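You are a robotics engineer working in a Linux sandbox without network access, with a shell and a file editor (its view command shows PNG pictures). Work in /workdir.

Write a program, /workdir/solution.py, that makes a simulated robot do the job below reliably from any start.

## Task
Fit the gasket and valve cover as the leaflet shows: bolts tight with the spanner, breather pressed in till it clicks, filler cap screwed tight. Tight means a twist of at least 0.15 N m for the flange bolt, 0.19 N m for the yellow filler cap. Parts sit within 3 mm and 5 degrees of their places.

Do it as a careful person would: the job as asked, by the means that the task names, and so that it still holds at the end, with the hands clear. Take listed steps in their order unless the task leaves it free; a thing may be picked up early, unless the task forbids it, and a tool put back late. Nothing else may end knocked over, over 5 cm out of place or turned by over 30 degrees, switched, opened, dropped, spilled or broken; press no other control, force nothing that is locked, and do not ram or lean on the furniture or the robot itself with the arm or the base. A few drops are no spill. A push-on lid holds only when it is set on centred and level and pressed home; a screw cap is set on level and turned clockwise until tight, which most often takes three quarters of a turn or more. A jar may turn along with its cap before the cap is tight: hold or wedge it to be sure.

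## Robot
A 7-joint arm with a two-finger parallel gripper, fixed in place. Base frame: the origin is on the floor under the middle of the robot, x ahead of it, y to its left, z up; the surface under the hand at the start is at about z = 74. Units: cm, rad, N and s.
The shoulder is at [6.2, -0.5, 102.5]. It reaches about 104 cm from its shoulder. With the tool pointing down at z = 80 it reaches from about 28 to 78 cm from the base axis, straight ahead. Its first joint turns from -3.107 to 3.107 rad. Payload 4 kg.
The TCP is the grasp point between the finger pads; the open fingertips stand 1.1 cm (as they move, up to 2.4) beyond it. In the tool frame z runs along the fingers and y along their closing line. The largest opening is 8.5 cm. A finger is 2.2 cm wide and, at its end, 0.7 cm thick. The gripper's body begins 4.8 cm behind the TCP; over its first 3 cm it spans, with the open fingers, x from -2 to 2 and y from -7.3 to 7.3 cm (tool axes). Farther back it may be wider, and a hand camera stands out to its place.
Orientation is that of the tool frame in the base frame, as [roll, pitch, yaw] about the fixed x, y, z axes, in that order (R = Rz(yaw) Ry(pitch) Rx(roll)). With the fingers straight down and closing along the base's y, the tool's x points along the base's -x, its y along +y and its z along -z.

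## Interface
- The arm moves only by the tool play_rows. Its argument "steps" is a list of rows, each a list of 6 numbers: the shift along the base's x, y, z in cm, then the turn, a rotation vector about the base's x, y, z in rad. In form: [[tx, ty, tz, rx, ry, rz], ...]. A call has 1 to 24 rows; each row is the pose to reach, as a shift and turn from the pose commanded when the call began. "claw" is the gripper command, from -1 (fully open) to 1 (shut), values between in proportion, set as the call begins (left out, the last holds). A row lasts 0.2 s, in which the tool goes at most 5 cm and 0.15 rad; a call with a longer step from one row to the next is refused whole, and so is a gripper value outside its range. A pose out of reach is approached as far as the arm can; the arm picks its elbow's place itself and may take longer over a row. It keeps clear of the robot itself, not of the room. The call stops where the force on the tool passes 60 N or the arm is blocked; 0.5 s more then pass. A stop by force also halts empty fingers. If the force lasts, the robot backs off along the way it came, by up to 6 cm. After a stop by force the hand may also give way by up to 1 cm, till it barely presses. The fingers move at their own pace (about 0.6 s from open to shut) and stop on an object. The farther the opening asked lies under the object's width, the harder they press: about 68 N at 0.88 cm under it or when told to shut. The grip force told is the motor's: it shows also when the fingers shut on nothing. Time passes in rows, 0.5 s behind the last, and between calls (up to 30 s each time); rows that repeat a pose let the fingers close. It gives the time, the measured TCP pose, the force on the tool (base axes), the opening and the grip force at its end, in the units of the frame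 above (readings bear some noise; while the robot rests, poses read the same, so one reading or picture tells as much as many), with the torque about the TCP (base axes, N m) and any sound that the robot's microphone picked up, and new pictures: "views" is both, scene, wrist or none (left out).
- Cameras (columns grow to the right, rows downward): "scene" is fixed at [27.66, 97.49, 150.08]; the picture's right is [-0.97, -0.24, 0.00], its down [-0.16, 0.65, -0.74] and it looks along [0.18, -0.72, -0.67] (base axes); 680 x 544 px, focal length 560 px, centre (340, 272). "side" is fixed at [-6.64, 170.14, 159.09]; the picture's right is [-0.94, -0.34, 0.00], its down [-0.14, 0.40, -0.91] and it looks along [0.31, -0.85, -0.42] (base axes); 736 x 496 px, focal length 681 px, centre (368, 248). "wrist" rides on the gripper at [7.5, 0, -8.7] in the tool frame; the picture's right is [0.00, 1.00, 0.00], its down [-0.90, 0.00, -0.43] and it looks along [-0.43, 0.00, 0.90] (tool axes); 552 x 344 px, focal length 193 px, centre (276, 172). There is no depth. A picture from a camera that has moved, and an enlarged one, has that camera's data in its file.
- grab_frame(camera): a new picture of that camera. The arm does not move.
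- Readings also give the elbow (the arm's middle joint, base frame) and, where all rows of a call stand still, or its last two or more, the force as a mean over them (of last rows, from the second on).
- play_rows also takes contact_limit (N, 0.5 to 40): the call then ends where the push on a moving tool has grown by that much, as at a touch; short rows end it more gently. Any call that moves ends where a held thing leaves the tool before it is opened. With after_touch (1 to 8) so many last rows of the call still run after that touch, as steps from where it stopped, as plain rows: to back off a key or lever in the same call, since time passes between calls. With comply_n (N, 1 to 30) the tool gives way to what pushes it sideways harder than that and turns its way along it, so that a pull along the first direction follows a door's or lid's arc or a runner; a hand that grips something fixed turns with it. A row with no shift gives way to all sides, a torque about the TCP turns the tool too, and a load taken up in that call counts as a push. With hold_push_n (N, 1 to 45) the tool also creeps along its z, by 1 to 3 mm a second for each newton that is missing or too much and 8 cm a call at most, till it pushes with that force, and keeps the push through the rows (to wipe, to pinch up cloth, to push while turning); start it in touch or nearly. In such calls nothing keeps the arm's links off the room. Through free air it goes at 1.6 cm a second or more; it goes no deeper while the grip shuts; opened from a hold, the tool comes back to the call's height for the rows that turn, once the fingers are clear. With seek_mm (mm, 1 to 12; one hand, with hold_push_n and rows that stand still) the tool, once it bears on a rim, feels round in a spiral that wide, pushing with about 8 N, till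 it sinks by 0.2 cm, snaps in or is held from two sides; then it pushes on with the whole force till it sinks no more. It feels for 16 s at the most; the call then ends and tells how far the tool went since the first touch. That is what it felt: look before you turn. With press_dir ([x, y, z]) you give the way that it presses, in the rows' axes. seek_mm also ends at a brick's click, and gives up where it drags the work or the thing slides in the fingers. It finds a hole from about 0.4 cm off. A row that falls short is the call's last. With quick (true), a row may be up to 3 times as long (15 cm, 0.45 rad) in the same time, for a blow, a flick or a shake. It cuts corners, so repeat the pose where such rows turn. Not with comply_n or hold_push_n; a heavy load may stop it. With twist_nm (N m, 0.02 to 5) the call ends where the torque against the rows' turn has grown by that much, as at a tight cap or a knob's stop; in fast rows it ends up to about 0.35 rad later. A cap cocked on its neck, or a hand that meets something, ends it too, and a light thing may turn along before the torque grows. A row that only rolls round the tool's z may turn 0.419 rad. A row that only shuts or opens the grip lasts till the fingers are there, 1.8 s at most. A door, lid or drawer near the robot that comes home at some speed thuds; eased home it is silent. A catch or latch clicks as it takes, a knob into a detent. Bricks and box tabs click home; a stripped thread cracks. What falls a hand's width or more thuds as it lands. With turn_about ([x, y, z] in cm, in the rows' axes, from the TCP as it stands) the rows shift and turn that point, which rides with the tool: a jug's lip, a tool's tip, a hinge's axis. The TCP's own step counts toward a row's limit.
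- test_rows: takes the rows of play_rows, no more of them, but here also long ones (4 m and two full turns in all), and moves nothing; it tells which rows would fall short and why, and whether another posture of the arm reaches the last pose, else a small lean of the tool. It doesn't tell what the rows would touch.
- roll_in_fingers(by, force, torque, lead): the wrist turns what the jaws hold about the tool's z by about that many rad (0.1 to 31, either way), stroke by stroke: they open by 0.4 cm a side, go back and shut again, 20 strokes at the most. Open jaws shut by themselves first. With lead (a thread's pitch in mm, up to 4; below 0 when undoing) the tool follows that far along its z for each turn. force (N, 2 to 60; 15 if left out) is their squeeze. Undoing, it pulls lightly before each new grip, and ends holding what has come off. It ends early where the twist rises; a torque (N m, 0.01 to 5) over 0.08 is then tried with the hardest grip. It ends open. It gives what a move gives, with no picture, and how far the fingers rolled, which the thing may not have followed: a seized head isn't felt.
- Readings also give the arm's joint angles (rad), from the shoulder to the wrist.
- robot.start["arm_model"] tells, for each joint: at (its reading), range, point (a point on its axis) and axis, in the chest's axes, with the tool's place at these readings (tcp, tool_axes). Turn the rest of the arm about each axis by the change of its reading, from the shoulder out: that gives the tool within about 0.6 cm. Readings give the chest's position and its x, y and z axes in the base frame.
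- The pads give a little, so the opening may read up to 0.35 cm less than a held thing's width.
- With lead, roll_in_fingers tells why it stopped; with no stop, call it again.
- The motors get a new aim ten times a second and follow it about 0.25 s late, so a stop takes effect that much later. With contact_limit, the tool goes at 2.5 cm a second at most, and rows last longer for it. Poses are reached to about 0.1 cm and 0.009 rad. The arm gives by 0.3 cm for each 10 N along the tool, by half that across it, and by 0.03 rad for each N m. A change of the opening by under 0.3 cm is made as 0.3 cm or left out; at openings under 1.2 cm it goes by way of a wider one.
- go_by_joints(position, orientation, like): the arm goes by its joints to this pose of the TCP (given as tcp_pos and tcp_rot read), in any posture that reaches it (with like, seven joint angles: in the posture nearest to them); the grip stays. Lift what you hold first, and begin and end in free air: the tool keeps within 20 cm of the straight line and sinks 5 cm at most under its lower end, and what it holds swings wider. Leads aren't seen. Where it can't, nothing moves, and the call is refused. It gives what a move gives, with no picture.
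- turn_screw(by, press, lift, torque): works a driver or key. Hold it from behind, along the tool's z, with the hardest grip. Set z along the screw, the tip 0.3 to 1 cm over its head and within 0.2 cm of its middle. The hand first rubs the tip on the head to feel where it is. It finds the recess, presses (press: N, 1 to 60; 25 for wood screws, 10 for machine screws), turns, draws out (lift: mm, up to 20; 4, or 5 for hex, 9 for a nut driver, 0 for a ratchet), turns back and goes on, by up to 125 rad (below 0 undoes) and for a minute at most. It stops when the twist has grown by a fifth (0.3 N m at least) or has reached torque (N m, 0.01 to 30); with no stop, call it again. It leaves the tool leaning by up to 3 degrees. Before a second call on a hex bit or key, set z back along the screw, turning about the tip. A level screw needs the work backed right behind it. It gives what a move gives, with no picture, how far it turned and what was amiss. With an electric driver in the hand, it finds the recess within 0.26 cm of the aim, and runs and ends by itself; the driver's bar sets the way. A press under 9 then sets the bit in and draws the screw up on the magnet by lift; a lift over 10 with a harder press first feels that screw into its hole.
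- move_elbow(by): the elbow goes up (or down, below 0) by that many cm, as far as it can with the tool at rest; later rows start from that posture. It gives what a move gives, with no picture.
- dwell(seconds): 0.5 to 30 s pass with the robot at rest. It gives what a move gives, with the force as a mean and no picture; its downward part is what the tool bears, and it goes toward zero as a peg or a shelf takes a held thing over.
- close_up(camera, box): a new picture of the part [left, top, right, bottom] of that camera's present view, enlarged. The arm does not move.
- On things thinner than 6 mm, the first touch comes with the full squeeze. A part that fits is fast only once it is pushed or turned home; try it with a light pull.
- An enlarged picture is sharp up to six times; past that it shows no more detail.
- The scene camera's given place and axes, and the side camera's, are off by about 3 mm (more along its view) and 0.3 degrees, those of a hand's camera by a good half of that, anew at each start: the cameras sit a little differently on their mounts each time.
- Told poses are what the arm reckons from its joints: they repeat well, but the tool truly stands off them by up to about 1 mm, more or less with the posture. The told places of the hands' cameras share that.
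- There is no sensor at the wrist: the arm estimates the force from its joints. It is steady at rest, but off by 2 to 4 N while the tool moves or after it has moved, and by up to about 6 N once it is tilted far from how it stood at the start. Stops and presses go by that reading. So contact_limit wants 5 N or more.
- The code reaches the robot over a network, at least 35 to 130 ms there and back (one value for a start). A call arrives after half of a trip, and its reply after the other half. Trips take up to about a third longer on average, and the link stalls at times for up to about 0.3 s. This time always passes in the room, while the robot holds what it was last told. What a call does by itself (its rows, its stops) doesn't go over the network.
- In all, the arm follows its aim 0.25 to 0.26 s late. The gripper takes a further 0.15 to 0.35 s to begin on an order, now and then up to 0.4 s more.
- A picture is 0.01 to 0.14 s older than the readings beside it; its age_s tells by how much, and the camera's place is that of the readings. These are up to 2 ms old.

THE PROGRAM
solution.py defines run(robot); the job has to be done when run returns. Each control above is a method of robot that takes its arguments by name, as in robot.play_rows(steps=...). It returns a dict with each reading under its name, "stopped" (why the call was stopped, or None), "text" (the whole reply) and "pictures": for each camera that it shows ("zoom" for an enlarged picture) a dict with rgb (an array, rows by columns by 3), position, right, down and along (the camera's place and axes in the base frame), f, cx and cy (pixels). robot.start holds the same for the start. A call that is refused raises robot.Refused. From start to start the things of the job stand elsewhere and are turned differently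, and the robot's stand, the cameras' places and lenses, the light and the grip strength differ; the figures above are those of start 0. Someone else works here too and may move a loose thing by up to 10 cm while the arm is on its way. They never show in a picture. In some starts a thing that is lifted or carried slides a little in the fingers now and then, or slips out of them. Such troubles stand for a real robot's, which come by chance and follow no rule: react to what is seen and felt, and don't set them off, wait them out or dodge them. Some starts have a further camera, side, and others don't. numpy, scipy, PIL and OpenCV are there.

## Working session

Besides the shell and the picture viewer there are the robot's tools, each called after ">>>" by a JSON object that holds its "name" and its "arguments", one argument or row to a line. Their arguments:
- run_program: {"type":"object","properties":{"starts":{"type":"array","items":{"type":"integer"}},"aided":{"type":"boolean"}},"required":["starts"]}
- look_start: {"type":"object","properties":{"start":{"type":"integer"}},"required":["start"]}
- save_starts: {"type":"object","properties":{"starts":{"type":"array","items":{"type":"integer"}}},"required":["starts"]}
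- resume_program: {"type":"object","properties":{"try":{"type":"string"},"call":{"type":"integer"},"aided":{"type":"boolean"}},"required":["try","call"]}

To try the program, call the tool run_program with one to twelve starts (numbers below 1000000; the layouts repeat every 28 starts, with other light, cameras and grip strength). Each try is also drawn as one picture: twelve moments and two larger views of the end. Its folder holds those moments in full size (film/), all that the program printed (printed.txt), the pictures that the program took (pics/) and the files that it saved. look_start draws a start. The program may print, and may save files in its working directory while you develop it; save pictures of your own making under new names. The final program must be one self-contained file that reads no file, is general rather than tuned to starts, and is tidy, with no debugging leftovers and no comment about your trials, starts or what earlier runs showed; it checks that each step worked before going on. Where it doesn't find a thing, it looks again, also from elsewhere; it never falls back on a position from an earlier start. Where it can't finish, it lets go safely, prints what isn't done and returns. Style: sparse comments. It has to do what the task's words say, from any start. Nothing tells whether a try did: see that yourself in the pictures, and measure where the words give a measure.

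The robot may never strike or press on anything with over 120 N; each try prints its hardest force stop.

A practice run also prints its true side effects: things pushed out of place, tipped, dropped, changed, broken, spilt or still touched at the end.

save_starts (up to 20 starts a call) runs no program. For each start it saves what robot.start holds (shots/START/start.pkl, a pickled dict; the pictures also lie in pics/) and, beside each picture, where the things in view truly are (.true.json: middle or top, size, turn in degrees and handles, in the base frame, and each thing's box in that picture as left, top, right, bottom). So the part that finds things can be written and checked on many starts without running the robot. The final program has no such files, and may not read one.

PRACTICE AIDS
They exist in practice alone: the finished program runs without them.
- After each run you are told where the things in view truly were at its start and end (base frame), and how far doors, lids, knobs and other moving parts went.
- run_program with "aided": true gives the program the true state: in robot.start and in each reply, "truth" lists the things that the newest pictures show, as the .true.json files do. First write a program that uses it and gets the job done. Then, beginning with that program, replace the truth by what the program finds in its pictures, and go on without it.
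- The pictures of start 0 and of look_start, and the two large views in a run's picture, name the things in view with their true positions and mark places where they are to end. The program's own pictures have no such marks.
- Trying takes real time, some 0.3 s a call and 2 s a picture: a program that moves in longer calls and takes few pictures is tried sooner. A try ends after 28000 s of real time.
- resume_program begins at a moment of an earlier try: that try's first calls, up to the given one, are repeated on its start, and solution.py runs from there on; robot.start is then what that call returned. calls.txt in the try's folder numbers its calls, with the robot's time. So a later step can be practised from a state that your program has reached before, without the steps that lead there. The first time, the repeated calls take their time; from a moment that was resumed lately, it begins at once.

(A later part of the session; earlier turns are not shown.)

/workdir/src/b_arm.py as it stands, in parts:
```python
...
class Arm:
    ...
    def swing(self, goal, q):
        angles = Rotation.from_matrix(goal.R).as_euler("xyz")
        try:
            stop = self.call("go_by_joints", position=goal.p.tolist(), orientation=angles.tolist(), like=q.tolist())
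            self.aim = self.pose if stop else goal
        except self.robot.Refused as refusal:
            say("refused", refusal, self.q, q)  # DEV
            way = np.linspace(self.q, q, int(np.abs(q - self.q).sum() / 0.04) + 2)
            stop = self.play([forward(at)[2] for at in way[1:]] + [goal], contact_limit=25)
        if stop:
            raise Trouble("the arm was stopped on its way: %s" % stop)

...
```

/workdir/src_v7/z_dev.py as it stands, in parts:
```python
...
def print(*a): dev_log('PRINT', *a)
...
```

```bash
cd /workdir && for s in 86 88 90; do n=$(grep -n "left the tool" runs/035_start$s/log.txt | grep -v INJ | grep -v "^[0-9]*:\(PRINT\|#\)" | tail -1 | cut -d: -f1); echo == $s; sed -n "$((n-13)),$((n))p" runs/035_start$s/log.txt | grep -v ^PIC | sed 's/stopped in row/row/; s/contact_limit/cl/; s/ q \[.*//; s/\[.mean force[^]]*\].\]//; s/ T \[[^]]*\]//; s/the force on the tool changed by as much as was asked/TOUCH/' | cut -c1-170; grep "# grasp" runs/035_start$s/log.txt | grep gasket | tail -2;  done
```

```text
== 86
# measure gasket 3 0.18 0.08 gas(-9,-114,100;31)
# search gasket 3 0.09 <[56.42, -41.48, 76.43] [-14.8, -14.1, -89.9]> gas(122,354,202;31)
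243 502.7 go_b {} [70.89, 8.27, 107.16] [3.138, -0.138, 0.129] F [-0.3, 0.3, 1.0] o 1.32 15.8   swing/go
245 505.5 go_b {} [64.61, 4.46, 103.96] [-2.918, -0.307, 0.185] F [2.2, 1.4, 0.5] o 1.32 15.9   swing/go
246 507.9 go_b {} [58.42, 0.63, 100.72] [-2.906, -0.581, 0.043] F [0.0, 2.0, 1.4] o 1.32 15.4   swing/go
248 510.9 go_b {} [61.43, 11.67, 101.41] [-3.134, -0.276, 0.297] F [0.3, 1.2, 0.9] o 1.32 15.7   swing/go
249 514.1 go_b {} [64.39, 22.74, 102.03] [2.621, -0.269, 0.234] F [0.5, 0.4, 0.2] o 1.32 15.5   swing/go
# search gasket 3 0.1 <[82.89, 13.1, 82.31] [42.4, 22.9, -62.7]> gas(-133,53,209;31)
251 521.0 go_b {} [55.34, 14.3, 105.44] [2.903, -0.213, 0.257] F [1.5, -1.9, 4.4] o 1.0 0.1 the held thing left the tool ['heard: thud', 'stopped: the held thing left the
# grasp gasket 1 0.0 3.0 <[-4.72, -4.3, 2.29] [127.3, 127.3, 0.0]>
# grasp gasket 1 0.0 3.0 <[-4.72, -4.3, 2.29] [127.3, 127.3, 0.0]>
== 88
353 745.5 play {'claw': 0.29} [50.3, -9.73, 94.14] [-2.639, -0.122, -0.12] F [0.8, -0.3, -1.9] o 2.97 0.0   grip/grasp
354 755.0 go_b {} [55.36, -11.01, 81.98] [2.463, 0.03, 2.417] F [1.8, 1.5, 1.4] o 2.97 0.1   swing/go
# grasp gasket 1 0.0 3.0 <[-4.72, -4.3, 2.29] [127.3, 127.3, 0.0]>
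# hover <[0.04, -0.01, -0.03] [0.0, -0.0, 0.0]> 0.81
357 757.6 play {'cl': 10} [56.95, -9.04, 78.87] [2.461, 0.029, 2.417] F [0.0, -2.0, 0.5] o 2.97 0.1   settle/grasp
358 759.1 play {'claw': 0.76} [56.95, -9.05, 78.88] [2.461, 0.029, 2.417] F [0.0, -1.9, 0.5] o 1.32 25.7   grip/grasp
359 761.5 play {'cl': 25} [55.37, -10.99, 81.98] [2.463, 0.029, 2.417] F [1.7, -0.5, -3.7] o 1.32 25.7   lift/grasp
360 763.2 play {} [55.34, -10.98, 92.02] [2.463, 0.029, 2.417] F [-0.9, -1.5, -1.9] o 1.32 26.2   lift/go
# refused it found no way there; nothing moved [-0.53, 0.54, 0.11, 1.82, -0.97, 0.95, -2.57] [0.11, 0.57, 0.0, 1.42, 0.0, 1.15, 1.47]
361 768.6 play {'cl': 25} [55.32, -6.92, 91.75] [2.658, 0.382, -3.105] F [2.0, -2.7, -1.3] o 1.32 25.9   swing/go
362 773.9 play {'cl': 25} [54.97, -3.72, 91.56] [3.027, 0.509, -2.201] F [-0.1, -1.8, -2.5] o 1.32 26.3   swing/go
363 777.7 play {'cl': 25} [54.83, -1.75, 91.55] [-3.011, 0.436, -1.554] F [2.0, -2.9, -0.6] o 0.89 0.1 row 18: the held thing left the tool  swing/go
# grasp gasket 1 0.0 3.0 <[-4.72, -4.3, 2.29] [127.3, 127.3, 0.0]>
# grasp gasket 1 0.0 3.0 <[-4.72, -4.3, 2.29] [127.3, 127.3, 0.0]>
== 90
637 1638.2 go_b {} [44.2, 45.68, 92.28] [2.634, -0.328, 0.752] F [-1.5, -0.2, -0.1] o 6.25 0.0   swing/go
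638 1640.2 go_b {} [46.15, 49.27, 91.74] [2.386, -0.332, 0.616] F [-1.8, -1.2, 0.7] o 6.25 0.0   swing/go
639 1642.5 go_b {} [48.13, 52.9, 91.16] [2.166, -0.555, 0.558] F [-2.7, -0.6, 1.0] o 6.25 0.1   swing/go
640 1643.8 play {} [48.09, 52.87, 86.19] [2.166, -0.555, 0.558] F [-3.4, -1.0, 2.6] o 6.25 0.1   go/go
# grasp cover 22 2.51 6.2 <[-0.0, -1.18, 5.77] [-98.9, -98.9, -44.0]>
# hover <[-0.14, -0.04, 0.14] [-0.5, 0.0, -0.5]> 0.56
643 1646.4 play {'cl': 10} [47.83, 50.27, 83.3] [2.166, -0.555, 0.543] F [-0.9, -1.3, 1.3] o 6.25 0.1   settle/grasp
644 1648.7 play {'claw': 1.0} [47.83, 50.24, 83.45] [2.163, -0.557, 0.541] F [-1.0, -1.7, 5.9] o 4.0 62.0   grip/grasp
645 1651.1 play {'cl': 25} [48.16, 53.15, 86.16] [2.171, -0.558, 0.545] F [-2.1, -2.0, -5.0] o 4.07 62.1   lift/grasp
MARK 9 645 drill cover cpu 516
646 1654.6 play {} [44.41, 48.4, 110.15] [2.168, -0.557, 0.539] F [-1.6, -1.0, -4.7] o 4.07 62.2   lift/go
647 1657.0 go_b {} [46.64, 44.39, 107.62] [2.52, -0.132, 0.754] F [-0.9, -0.7, 0.1] o 0.0 36.2 the held thing left the tool ['stopped: the held thing left the tool; the c
# grasp gasket 1 0.0 3.0 <[-4.72, -4.3, 2.29] [127.3, 127.3, 0.0]>
# grasp gasket 31 2.0 2.25 <[-4.72, -4.3, 2.46] [127.3, 127.3, 0.0]>
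```

```bash
cd /workdir && cat > dev/sq.sh <<'E'
#!/bin/bash
grep -v ^PIC | sed 's/stopped in row/row/; s/contact_limit/cl/; s/ q \[.*//; s/\[.mean force[^]]*\].\]//; s/ T \[[^]]*\]//; s/the force on the tool changed by as much as was asked/TOUCH/' | cut -c1-${W:-170}
E
chmod +x dev/sq.sh; for s in 89 91 92 95; do echo == $s; awk '/INJECT/{buf=""} {buf=buf"\n"$0} /cannot be reached/{print buf; exit}' runs/035_start$s/log.txt | grep -E "^# (measure|rest|grasp|hover|[0-9])" | dev/sq.sh | cut -c1-130 | head -16; done
```

```text
== 89
# measure gasket 1 0.65 0.0 gas(-52,-46,-1;44)
# measure gasket 2 0.62 0.0 gas(-52,-45,0;44)
# rest 0.25 True gas(-52,-46,-2;44)
# grasp gasket 28 2.0 2.25 <[-4.72, 4.3, 2.46] [127.3, -127.3, 0.0]>
# hover <[-0.0, -0.11, 0.0] [0.0, 0.0, 0.2]> 0.46
# 109 244.1 play {'cl': 10} [62.34, 24.34, 85.32] [-3.131, 0.002, -1.574] F [-0.3, 0.7, 1.3] o 2.29 0.1 row 3: TOUCH 
# measure gasket 1 0.65 0.0 gas(-52,-46,0;44)
# measure gasket 2 0.58 0.0 gas(-52,-45,0;44)
# rest 0.28 True gas(-51,-46,-2;44)
# grasp gasket 31 2.0 2.25 <[-4.72, -4.3, 2.46] [127.3, 127.3, 0.0]>
# hover <[0.01, 0.21, 0.0] [0.0, 0.0, 0.1]> 0.49
# 125 270.1 play {'cl': 10} [62.31, 15.97, 85.1] [3.131, 0.005, 1.567] F [-1.2, -0.8, 2.1] o 2.29 0.0 row 3: TOUCH 
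# measure gasket 1 0.67 0.0 gas(-52,-46,0;44)
# measure gasket 2 0.58 0.0 gas(-52,-45,0;44)
# rest 0.27 True gas(-52,-46,-2;44)
# grasp gasket 56 3.0 2.25 <[-4.72, 4.3, 2.46] [127.3, 127.3, 0.0]>
== 91
# measure gasket 1 0.9 0.0 gas(-1,1,-1;8)
# measure gasket 2 0.91 0.0 gas(-1,1,-1;8)
# rest 2.72 True gas(-2,-1,6;8)
# grasp gasket 1 0.0 3.0 <[-4.72, -4.3, 2.29] [127.3, 127.3, 0.0]>
# hover <[-0.01, -0.01, 0.0] [-0.0, 0.0, 0.0]> 0.89
# measure gasket 1 0.62 0.0 gas(19,-16,18;13)
# measure gasket 2 0.63 0.0 gas(18,-17,18;13)
# rest 0.38 True gas(20,-16,15;13)
# grasp gasket 31 2.0 2.25 <[-4.72, -4.3, 2.46] [127.3, 127.3, 0.0]>
# hover <[0.05, 0.16, 0.0] [0.0, 0.0, 0.2]> 0.48
# 162 346.1 play {'cl': 10} [62.34, 10.59, 85.87] [3.14, 0.004, 1.572] F [-1.7, -1.6, 1.7] o 2.28 0.1 row 2: TOUCH 
# measure gasket 1 0.56 0.0 gas(24,-16,20;15)
# measure gasket 2 0.61 0.0 gas(23,-16,19;15)
# rest 0.41 True gas(24,-18,15;15)
# grasp gasket 28 2.0 2.25 <[-4.72, 4.3, 2.46] [127.3, -127.3, 0.0]>
# hover <[0.01, -0.11, 0.0] [0.0, 0.0, 0.1]> 0.48
== 92
# measure gasket 1 0.54 0.0 gas(-110,44,-16;25)
# measure gasket 2 0.57 0.0 gas(-111,45,-17;25)
# rest 0.33 True gas(-110,44,-20;25)
# grasp gasket 28 2.0 2.25 <[-4.72, 4.3, 2.46] [127.3, -127.3, 0.0]>
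# hover <[-0.01, -0.05, 0.0] [0.0, 0.0, 0.1]> 0.44
# 245 497.7 play {'cl': 10} [57.25, 14.28, 86.08] [-3.138, -0.003, -1.569] F [-0.6, -0.7, 3.3] o 2.26 0.1 row 2: TOUCH 
# measure gasket 1 0.54 0.0 gas(-111,44,-17;25)
# measure gasket 2 0.57 0.0 gas(-111,45,-17;25)
# rest 0.4 True gas(-110,44,-20;25)
# grasp gasket 31 2.0 2.25 <[-4.72, -4.3, 2.46] [127.3, 127.3, 0.0]>
# hover <[0.02, -0.06, 0.0] [0.0, 0.0, -0.0]> 0.47
# 261 528.4 play {'cl': 10} [57.31, 5.71, 85.81] [3.136, 0.002, 1.576] F [-1.9, -0.5, 1.8] o 2.26 0.1 row 2: TOUCH 
# measure gasket 1 0.54 0.0 gas(-111,45,-17;25)
# measure gasket 2 0.59 0.0 gas(-111,44,-17;25)
# rest 0.39 True gas(-110,43,-20;25)
# grasp gasket 56 3.0 2.25 <[-4.72, 4.3, 2.46] [127.3, 127.3, 0.0]>
== 95
```

```bash
cd /workdir && for s in 84 85 86 87 88 89 90 91 92 93 94 95; do echo == $s; awk '/INJECT (gas|cov)|stopped: the held thing left/{if($0!~/INJECTED/){c=0; on=1; print substr($0,1,30)}} /^PIC/{p=$2} on && /^# (search|measure|laid|rest)/{ if(c++<5) {s=$0; gsub(/<[^>]*>/,"",s); printf("   %s:%s", p, substr(s,2,70))} } /^# grasp|not found/{if(on)print ""; on=0}' runs/035_start$s/log.txt; done | sed 's/ gasket//g; s/ cover//g; s/measure/m/g; s/search/S/g; s/  */ /g' | cut -c1-210 | grep -v "^# INJ"
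```

```text
== 84
 36: S 3 0.29 gas(-2,-1,3;25) 38: m 1 0.96 0.0 gas(-1,-1,-1;25) 40: m 2 0.95 0.0 gas(-1,0,0;25) 40: rest 7.87 True gas(-1,-1,-20;25)
 50: laid 0.5 0.47310296 0.31 0.69 gas(-9,-35,12;7) [([61.3, 11.4 52: m 1 0.45 0.0 gas(-10,-38,18;7) 54: m 2 0.38 0.0 gas(-10,-37,15;7) 56: m 3 0.36 0.03 gas(-10,-36,15;7) 59: S 3 0.25 gas(-1,-1,3;7)
 77: laid 0.49 0.66667783 0.2 0.36 gas(3,-7,6;4) [([62.5, 14.4, 8 80: S 3 0.0 gas(-310,-448,-247;4) 83: S 3 0.0 gas(-1121,-115,-32;4) 86: S 3 0.01 gas(-28,11,51;4) 89: S 3 0.0 gas(-103,-131,-121;4)
== 85
 33: laid 0.5 0.42939782 0.28 0.32 gas(7,1,12;11) [([62.7, 20.2, 35: m 1 0.41 0.0 gas(7,-1,19;11) 37: m 2 0.39 0.0 gas(7,1,18;11) 39: m 3 0.37 0.01 gas(7,2,14;11) 42: S 3 0.1 gas(0,-3,1;11)
 65: laid 0.49 0.43412405 0.14 0.71 gas(11,0,6;6) [([63.0, 19.9, 67: m 1 0.45 0.0 gas(12,-1,8;6) 69: m 2 0.45 0.0 gas(11,-2,6;6) 71: m 3 0.4 0.01 gas(11,-3,4;6) 74: S 3 0.1 gas(-1,0,2;6)
 268: S 3 0.27 cov(3,0,8;4) 270: m 1 0.76 0.0 cov(1,0,0;4) 272: m 2 0.81 0.0 cov(0,0,1;4) 272: rest 1.74 True cov(2,1,9;4)
 279: S 3 0.31 cov(-14,-7,-5;175) 281: m 1 0.41 0.0 cov(-9,-7,8;175) 283: m 2 0.32 0.0 cov(-14,-8,6;175) 285: m 3 0.24 0.35 cov(-13,-9,6;175) 285: S 3 0.0 cov(-193,132,-159;175)
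== 86
 30: S 3 0.35 gas(-1,-2,2;17) 32: m 1 0.95 0.0 gas(-1,-1,-1;17) 34: m 2 0.9 0.0 gas(-1,-1,0;17) 34: rest 6.61 True gas(-3,-2,27;17)
 54: S 3 0.32 gas(0,-1,2;7) 56: m 1 0.91 0.0 gas(0,-2,-1;7) 58: m 2 0.81 0.0 gas(0,-2,0;7) 58: rest 1.39 True gas(0,0,-3;7)
 65: S 3 0.26 gas(-1,-2,1;10) 67: m 1 0.9 0.0 gas(0,-1,-1;10) 69: m 2 0.91 0.0 gas(0,-2,-1;10) 69: rest 3.04 True gas(-1,-3,6;10)
 74: S 3 0.26 gas(-2,-2,2;7) 76: m 1 0.93 0.0 gas(-1,-1,0;7) 78: m 2 0.92 0.0 gas(-1,-1,0;7) 78: rest 2.62 True gas(-2,-3,8;7)
251 521.0 go_b {} [55.34, 14.3
 95: S 3 0.0 gas(-684,460,-843;167) 98: S 3 0.0 gas(-508,-213,-768;167) 101: S 3 0.0 gas(-89,25,-725;167) 104: S 3 0.0 gas(-746,-70,-787;167) 107: S 3 0.0 gas(-467,285,-818;167)
== 87
 39: laid 0.45 0.5650173 0.31 0.61 gas(-4,6,10;5) [([66.5, 25.7, 41: m 1 0.49 0.0 gas(-6,5,12;5) 43: m 2 0.37 0.0 gas(-6,4,10;5) 45: m 3 0.34 0.01 gas(-6,4,9;5) 48: S 3 0.0 gas(-2837,91,-100;5)
== 88
 40: S 3 0.27 gas(0,2,1;21) 42: m 1 0.93 0.0 gas(1,1,0;21) 44: m 2 0.88 0.0 gas(1,0,1;21) 44: rest 6.89 True gas(-1,-2,-20;21)
 51: S 3 0.02 gas(-181,-63,57;53) 54: S 3 0.22 gas(0,1,2;53) 56: m 1 0.95 0.0 gas(0,1,0;53) 58: m 2 0.91 0.0 gas(0,0,1;53) 58: rest 8.62 True gas(1,0,-15;53)
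 73: S 3 0.36 gas(1,1,4;175) 75: m 1 0.83 0.0 gas(1,0,-1;175) 77: m 2 0.78 0.0 gas(1,1,1;175) 77: rest 1.48 True gas(1,0,-5;175)
 88: S 3 0.32 gas(0,1,2;149) 90: m 1 0.92 0.0 gas(0,0,-1;149) 92: m 2 0.93 0.0 gas(1,0,0;149) 92: rest 8.03 True gas(0,1,-19;149)
314 668.3 go_b {} [51.62, -5.7
 119: S 3 0.27 gas(1,1,2;130) 121: m 1 0.92 0.0 gas(1,0,0;130) 123: m 2 0.89 0.0 gas(1,0,1;130) 123: rest 8.47 True gas(0,0,-19;130)
 170: S 3 0.21 cov(-3,5,24;44) 172: m 1 0.34 0.0 cov(0,7,23;44) 174: m 2 0.23 0.0 cov(1,10,24;44) 176: m 3 0.14 0.15 cov(1,7,22;44) 176: S 3 0.0 cov(420,-465,30;44)
 188: S 3 0.23 cov(0,1,7;42) 190: m 1 0.77 0.0 cov(0,1,2;42) 192: m 2 0.75 0.0 cov(0,1,2;42) 192: rest 10.32 True cov(0,18,44;42)
 197: S 3 0.14 cov(2,-5,14;31) 199: m 1 0.66 0.0 cov(0,1,2;31) 201: m 2 0.63 0.0 cov(0,1,2;31) 201: rest 13.05 True cov(3,14,61;31)
== 89
 28: S 3 0.31 gas(-1,-1,2;17) 30: m 1 0.94 0.0 gas(-1,0,-1;17) 32: m 2 0.92 0.0 gas(-1,0,0;17) 32: rest 6.75 True gas(0,-1,28;17)
 44: laid 0.62 0.09814417 0.22 0.54 gas(-52,-44,-2;44) [([61.8, 1 46: m 1 0.65 0.0 gas(-52,-46,-1;44) 48: m 2 0.62 0.0 gas(-52,-45,0;44) 48: rest 0.25 True gas(-52,-46,-2;44)
== 90
 37: laid 0.56 0.19266056 0.17 0.39 gas(-41,19,10;23) [([47.8, 31 39: m 1 0.6 0.0 gas(-42,19,12;23) 41: m 2 0.6 0.0 gas(-42,20,14;23) 41: rest 0.61 True gas(-43,19,10;23) 43: m 1 0.35 0.0 gas(-64,23,22;23)
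 57: laid 0.57 0.29245117 0.19 0.51 gas(-46,13,8;24) [([47.5, 31. 59: m 1 0.59 0.0 gas(-46,11,11;24) 61: m 2 0.62 0.0 gas(-46,12,13;24) 61: rest 0.87 True gas(-46,11,8;24) 63: m 1 0.37 0.0 gas(-67,15,20;24)
 85: laid 0.58 0.39720905 0.17 0.58 gas(-57,-20,3;25) [([46.4, 27 87: m 1 0.63 0.0 gas(-56,-21,6;25) 89: m 2 0.59 0.0 gas(-57,-21,7;25) 89: rest 0.65 True gas(-57,-21,3;25) 91: m 1 0.35 0.0 gas(-90,-14,14;21)
 105: laid 0.54 0.32278717 0.23 0.58 gas(-26,-17,15;21) [([49.5, 2 107: m 1 0.53 0.0 gas(-26,-19,19;21) 109: m 2 0.58 0.0 gas(-25,-18,20;21) 109: rest 0.64 True gas(-26,-19,15;21) 111: m 1 0.36 0.0 gas(-47,-19,
486 1341.2 go_b {} [41.42, -17
 221: S 3 0.37 gas(-1,1,-1;0) 223: m 1 0.84 0.0 gas(0,0,-1;0) 225: m 2 0.82 0.0 gas(0,0,-1;0) 225: rest 0.11 True gas(0,0,0;0)
 263: S 3 0.34 cov(0,-2,2;2) 265: m 1 0.83 0.0 cov(0,1,1;2) 267: m 2 0.67 0.0 cov(0,0,2;2) 267: rest 0.65 True cov(0,0,4;2)
 272: S 3 0.19 cov(2,5,11;44) 274: m 1 0.78 0.0 cov(-1,2,1;44) 276: m 2 0.68 0.0 cov(-1,1,1;44) 276: rest 10.73 True cov(1,21,45;44)
647 1657.0 go_b {} [46.64, 44.
 281: S 3 0.04 cov(-19,-18,74;38) 284: S 3 0.01 cov(131,30,45;38) 287: S 3 0.05 cov(-20,11,42;38) 290: S 3 0.02 cov(76,18,70;38) 293: S 3 0.03 cov(85,54,63;38)
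== 91
 39: S 3 0.35 gas(-1,0,1;17) 41: m 1 0.93 0.0 gas(0,0,-1;17) 43: m 2 0.89 0.0 gas(0,0,-1;17) 43: rest 6.62 True gas(-3,-1,27;17)
 48: S 3 0.25 gas(-1,1,1;8) 50: m 1 0.9 0.0 gas(-1,1,-1;8) 52: m 2 0.91 0.0 gas(-1,1,-1;8) 52: rest 2.72 True gas(-2,-1,6;8)
== 92
 37: laid 0.46 0.46277037 0.27 0.81 gas(11,2,5;4) [([63.0, 10.0, 39: m 1 0.41 0.0 gas(11,1,7;4) 41: m 2 0.38 0.0 gas(11,3,6;4) 43: m 3 0.33 0.01 gas(11,3,6;4) 46: S 3 0.13 gas(-1,-2,1;4)
 86: S 3 0.26 gas(1,1,3;35) 88: m 1 0.78 0.0 gas(0,0,0;35) 90: m 2 0.84 0.0 gas(0,0,0;35) 90: rest 6.92 True gas(-1,0,-24;35)
 100: laid 0.64 0.027884249 0.18 0.47 gas(-111,43,-20;25) [([50.9, 102: m 1 0.54 0.0 gas(-110,44,-16;25) 104: m 2 0.57 0.0 gas(-111,45,-17;25) 104: rest 0.33 True gas(-110,44,-20;25)
== 93
 30: S 3 0.31 gas(0,1,0;23) 32: m 1 0.97 0.0 gas(0,0,-1;23) 34: m 2 0.92 0.0 gas(1,0,0;23) 34: rest 7.82 True gas(1,-2,-25;23)
 41: S 3 0.16 gas(1,1,0;57) 43: m 1 0.95 0.0 gas(1,0,-1;57) 45: m 2 0.88 0.0 gas(1,0,0;57) 45: rest 8.62 True gas(2,0,-15;57)
 69: laid 0.93 0.81962156 0.1 0.18 gas(1,0,0;0) [([72.0, 15.0, 82 72: S 3 0.0 gas(-304,-123,-32;0) 74: S 2 0.0 gas(-45,504,68;0) 77: S 3 0.0 gas(-125,248,25;0) 80: S 3 0.0 gas(-137,-52,-165;0)
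== 94
 28: S 3 0.26 gas(0,1,-1;8) 30: m 1 0.93 0.0 gas(0,0,0;8) 32: m 2 0.95 0.0 gas(0,0,0;8) 32: rest 2.5 True gas(1,0,8;8)
 49: S 3 0.3 gas(0,0,-1;23) 51: m 1 0.95 0.0 gas(0,0,-1;23) 53: m 2 0.93 0.0 gas(0,0,-1;23) 53: rest 7.45 True gas(1,2,-25;23)
 58: S 3 0.29 gas(1,0,0;23) 60: m 1 0.95 0.0 gas(1,0,-1;23) 62: m 2 0.95 0.0 gas(1,0,-1;23) 62: rest 7.42 True gas(2,-3,-24;23)
 72: laid 0.48 0.42565808 0.19 0.64 gas(-10,-24,12;8) [([66.0, 12 74: m 1 0.47 0.0 gas(-11,-22,18;8) 76: m 2 0.43 0.0 gas(-12,-23,15;8) 78: m 3 0.93 0.09 gas(0,0,0;8) 78: rest 2.66 True gas(-1,0,12;8)
 203: S 3 0.11 cov(-36,22,45;53) 205: m 1 0.06 0.0 cov(-39,20,45;53) 207: m 2 0.03 0.0 cov(-40,28,42;44) 209: m 3 0.15 0.11 cov(-48,0,40;44) 209: S 3 0.0 cov(325,-96,-122;44)
 221: S 3 0.18 cov(-8,0,21;46) 223: m 1 0.24 0.0 cov(-9,0,20;46) 225: m 2 0.19 0.0 cov(-12,2,20;46) 227: m 3 0.18 0.11 cov(-48,-26,32;46) 227: S 3 0.0 cov(334,7,-61;46)
 239: S 3 0.18 cov(5,-15,5;168) 241: m 1 0.33 0.0 cov(8,-12,3;168) 243: m 2 0.23 0.0 cov(2,-5,5;168) 245: m 3 0.19 0.19 cov(1,-5,2;168) 245: S 3 0.0 cov(-372,352,-147;168)
== 95
 32: S 3 0.23 gas(0,-1,2;22) 34: m 1 0.95 0.0 gas(0,0,0;22) 36: m 2 0.93 0.0 gas(0,0,0;22) 36: rest 6.92 True gas(1,0,-19;22)
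 50: laid 0.52 0.24008416 0.17 0.49 gas(-22,-23,15;16) [([54.7, 1 52: m 1 0.53 0.0 gas(-23,-23,19;16) 54: m 2 0.54 0.0 gas(-23,-22,19;16) 54: rest 0.36 True gas(-24,-22,15;16)
 83: S 3 0.09 gas(-15,-9,21;56) 86: S 3 0.02 gas(103,155,55;56) 89: S 3 0.07 gas(-17,-2,25;56) 92: S 3 0.18 gas(0,0,1;56) 94: m 1 0.91 0.0 gas(0,0,-1;56)
 118: laid 0.5 0.29476798 0.17 0.67 gas(-16,-22,13;12) [([55.3, 12 120: m 1 0.5 0.0 gas(-18,-22,18;12) 122: m 2 0.49 0.0 gas(-18,-24,17;12) 124: m 3 0.93 0.17 gas(1,0,0;12) 124: rest 3.11 True gas(1,1,13;12)
 266: laid 0.85 0.94543964 0.11 0.09 cov(1,0,0;0) [([57.1, 14.9, 84 269: S 3 0.02 cov(-496,346,67;0) 272: S 3 0.0 cov(467,-450,34;0) 275: S 3 0.0 cov(458,-83,58;0) 278: S 3 0.0 cov(-249,-96,-46;0)
```

```bash
cd /workdir && python3 - <<'E'
import glob,re
for f in sorted(glob.glob('runs/0*/log.txt')):
    L=open(f).read().split('\n');g=None;ev=[];n=0
    for l in L:
        if l.startswith('# grasp'): g=l.split()[2];n+=1
        if 'left the tool' in l and 'INJECTED' not in l and l[0].isdigit(): ev.append('%s#%d'%(g,n))
    if ev and g: print(f[5:-8],ev,'of',n)
E
grep -h "^# laid gasket" runs/02[6-9]*/log.txt runs/03[0-4]*/log.txt | sed 's/<[^>]*>//g' | awk '{printf("%s/%.2f ", $4,$5)}'; echo;  grep -h "^# laid cover" runs/02[6-9]*/log.txt runs/03[0-4]*/log.txt | sed 's/<[^>]*>//g' | awk '{printf("%s/%.2f ", $4,$5)}'; echo; grep -h "^# measure gasket 2" runs/02[6-9]*/log.txt runs/03[0-4]*/log.txt | awk '{print $5}' | sort | head -12 | tr '\n' ' '; echo; grep -h "^# measure cover 2" runs/02[6-9]*/log.txt runs/03[0-4]*/log.txt | awk '{print $5}' | sort | head -22 | tr '\n' ' '
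```

```text
021_start16 ['bolt#7'] of 10
021_start25 ['spanner#9'] of 9
021_start9 ['cover#2', 'spanner#13'] of 13
022_start1 ['spanner#8'] of 12
022_start25 ['breather#1', 'spanner#4'] of 12
022_start3 ['spanner#8'] of 12
022_start6 ['filler#2', 'filler#6'] of 12
022_start7 ['bolt#7'] of 12
022_start9 ['spanner#8', 'spanner#12'] of 12
024_start10 ['bolt#6', 'breather#13'] of 13
024_start12 ['gasket#1', 'gasket#2', 'bolt#5', 'spanner#11'] of 14
024_start17 ['bolt#3'] of 4
024_start8 ['cover#2', 'bolt#7', 'bolt#8'] of 14
025_start7 ['gasket#1'] of 9
026_start19 ['bolt#12'] of 16
026_start27 ['spanner#8', 'spanner#14'] of 18
026_start3 ['bolt#6', 'bolt#7', 'bolt#8'] of 16
027_start4 ['bolt#3'] of 8
027_start44 ['gasket#1', 'bolt#4'] of 11
027_start49 ['bolt#6'] of 15
027_start9 ['bolt#4', 'bolt#11', 'spanner#14', 'spanner#15', 'spanner#17', 'filler#22'] of 23
029_start63 ['filler#17'] of 20
029_start68 ['bolt#13'] of 30
029_start77 ['gasket#1', 'spanner#7', 'spanner#11', 'bolt#26', 'filler#31'] of 33
029_start79 ['spanner#8', 'spanner#12', 'bolt#19', 'bolt#23', 'filler#34'] of 37
032_start86 ['gasket#1'] of 10
032_start88 ['gasket#1'] of 1
032_start90 ['gasket#1'] of 12
032_start91 ['bolt#7'] of 11
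032_start92 ['bolt#5', 'spanner#11'] of 15
032_start93 ['bolt#6', 'spanner#12'] of 15
032_start95 ['filler#11'] of 11
034_start90 ['bolt#4', 'bolt#7'] of 9
035_start86 ['gasket#2', 'gasket#6'] of 6
035_start88 ['gasket#7', 'gasket#8', 'gasket#9'] of 15
035_start90 ['gasket#5', 'cover#7', 'cover#11'] of 11
035_start91 ['gasket#1', 'gasket#4'] of 7
035_start92 ['gasket#2', 'gasket#4'] of 9
0.48/0.12 0.67/0.02 0.56/0.10 0.62/0.02 0.62/0.08 0.56/0.03 0.63/0.13 0.51/0.10 0.93/0.84 0.93/0.83 0.95/0.81 0.94/0.86 0.93/0.84 0.93/0.83 0.91/0.85 0.93/0.83 0.92/0.86 0.94/0.81 0.94/0.87 0.93/0.85 0.95/0.84 0.97/0.83 0.94/0.81 0.9/0.86 0.93/0.83 0.56/0.84 0.96/0.85 0.92/0.84 0.96/0.86 0.89/0.83 0.98/0.87 0.97/0.86 0.94/0.78 0.94/0.86 0.41/0.47 0.97/0.88 0.94/0.81 0.93/0.78 0.93/0.89 0.93/0.80 0.97/0.84 0.94/0.82 0.92/0.81 0.97/0.88 0.9/0.84 0.97/0.87 0.91/0.80 0.94/0.88 0.96/0.87 0.93/0.84 
0.56/0.07 0.53/0.06 0.63/0.08 0.56/0.06 0.52/0.07 0.43/0.06 0.54/0.11 0.48/0.13 0.42/0.06 0.4/0.03 0.52/0.07 0.5/0.07 0.55/0.08 0.54/0.09 0.33/0.10 0.39/0.06 0.35/0.08 0.8/0.96 0.78/0.96 0.87/0.95 0.83/0.94 0.76/0.95 0.76/0.95 0.75/0.92 0.73/0.91 0.84/0.94 0.8/0.93 0.83/0.95 0.65/0.86 0.8/0.94 0.82/0.94 0.83/0.93 0.87/0.95 0.83/0.94 0.81/0.97 0.77/0.96 0.77/0.94 0.75/0.93 0.83/0.94 0.76/0.92 0.87/0.93 0.8/0.95 0.84/0.93 0.48/0.94 0.81/0.94 0.83/0.95 0.83/0.94 0.86/0.94 0.84/0.95 0.78/0.96 0.86/0.95 0.37/0.93 0.8/0.94 0.76/0.93 0.83/0.94 0.8/0.94 0.8/0.93 0.77/0.92 0.81/0.95 0.84/0.97 0.06/0.44 0.79/0.93 0.75/0.94 0.84/0.94 0.8/0.93 0.81/0.97 0.75/0.95 0.77/0.94 0.74/0.94 0.83/0.95 0.8/0.93 0.84/0.95 0.79/0.95 0.8/0.94 0.81/0.95 0.77/0.95 0.78/0.95 0.85/0.94 0.77/0.94 
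0.35 0.61 0.72 0.72 0.73 0.73 0.76 0.76 0.76 0.77 0.78 0.78 
0.02 0.03 0.03 0.04 0.04 0.21 0.22 0.23 0.23 0.24 0.24 0.24 0.24 0.24 0.26 0.28 0.31 0.35 0.39 0.39 0.4 0.4 
```

```bash
cd /workdir && grep  "^# laid gasket" runs/02[6-9]*/log.txt runs/03[0-4]*/log.txt | grep -E " 0.56 0.8| 0.41 0.4" | cut -c1-260; grep  "^# laid cover" runs/02[6-9]*/log.txt runs/03[0-4]*/log.txt | grep -E " 0.48 0.9| 0.37 0.9| 0.65 0.8" | cut -c1-260; grep "^# measure gasket 2 0.\(35\|61\)" runs/02[6-9]*/log.txt runs/03[0-4]*/log.txt; cat dev/pv.py | head -20 | cut -c1-200; python3 dev/pv.py 35_87 46-48 -raw >/dev/null 2>&1; cp dev/v.png dev/v1.png
```

```text
runs/029_start66/log.txt:# laid gasket <[-0.1, -0.04, 0.56] [0.2, 0.6, 0.1]> <[-0.01, -0.06, 0.0] [0.0, 0.0, 0.2]> 0.56 0.8415836 0.09 0.68 gas(-1,0,0;0) [([67.0, 15.0, 82.0], -90.0, 0)]
runs/032_start86/log.txt:# laid gasket <[0.15, -0.07, -0.61] [2.2, 1.4, -0.1]> <[0.16, -0.15, 0.0] [0.0, 0.0, -0.1]> 0.41 0.46831575 0.24 1.23 gas? []
runs/027_start44/log.txt:# laid cover <[0.48, -0.17, 0.17] [0.4, 2.4, 0.2]> <[0.92, -0.18, 0.0] [0.0, 0.0, 0.4]> 0.65 0.85862964 1.03 0.67 cov(1,1,2;2) [([57.9, 4.9, 85.0], -90.0, 2)]
runs/029_start66/log.txt:# laid cover <[-0.01, -0.23, 0.3] [0.2, -0.2, 0.2]> <[0.04, -0.2, 0.0] [0.0, 0.0, -0.3]> 0.48 0.9406535 0.25 0.39 cov(0,0,0;0) [([67.1, 14.9, 84.8], -90.0, 0)]
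runs/032_start84/log.txt:# laid cover <[0.01, -0.02, 0.45] [-1.2, -1.7, -0.1]> <[0.11, 0.1, 0.0] [0.0, 0.0, 0.2]> 0.37 0.9316165 0.19 0.9 cov? []
runs/029_start66/log.txt:# measure gasket 2 0.61 0.0 gas(2,-2,-3;0)
runs/032_start86/log.txt:# measure gasket 2 0.35 0.0 gas?
# usage: pv.py RUN n1 n2 a-b ... [-c cols] [-k scale] [-raw]
exec(open('/workdir/dev/u.py').read())
a=sys.argv[1:];cols=3;k=1.0;raw=False
if '-c' in a: i=a.index('-c');cols=int(a[i+1]);del a[i:i+2]
if '-k' in a: i=a.index('-k');k=float(a[i+1]);del a[i:i+2]
if '-raw' in a: a.remove('-raw');raw=True
ims=[];run=None
for t in a:
    if '_' in t:
        n,s=t.split('_');run=os.path.basename(glob.glob('/workdir/runs/%03d_start%s'%(int(n),s))[0] if glob.glob('/workdir/runs/%03d_start%s'%(int(n),s)) else glob.glob('/workdir/runs/%03d_*'%int(n))[
        try:
            f=open(rundir(run)+'/fits.pkl','rb')
            while True:
                rec,q,p,R=pickle.load(f)
                for m in {r[0] for r in rec}: F[m]=([r for r in rec if r[0]==m],q)
        except (EOFError,FileNotFoundError): pass
        N=len(glob.glob(rundir(run)+'/v[0-9]*.pkl'))
        continue
    ns=range(N-int(t[1:])+1,N+1) if t[0]=='L' else range(int(t.split('-')[0]),int(t.split('-')[-1])+1)
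    for n in ns:
```

```bash
cd /workdir && python3 dev/pv.py 35_87 46-48 35_90 279-281 35_94 201-203 237-239 -raw -c 3 -k 0.75 >/dev/null 2>&1
```

```text
(no output)
```

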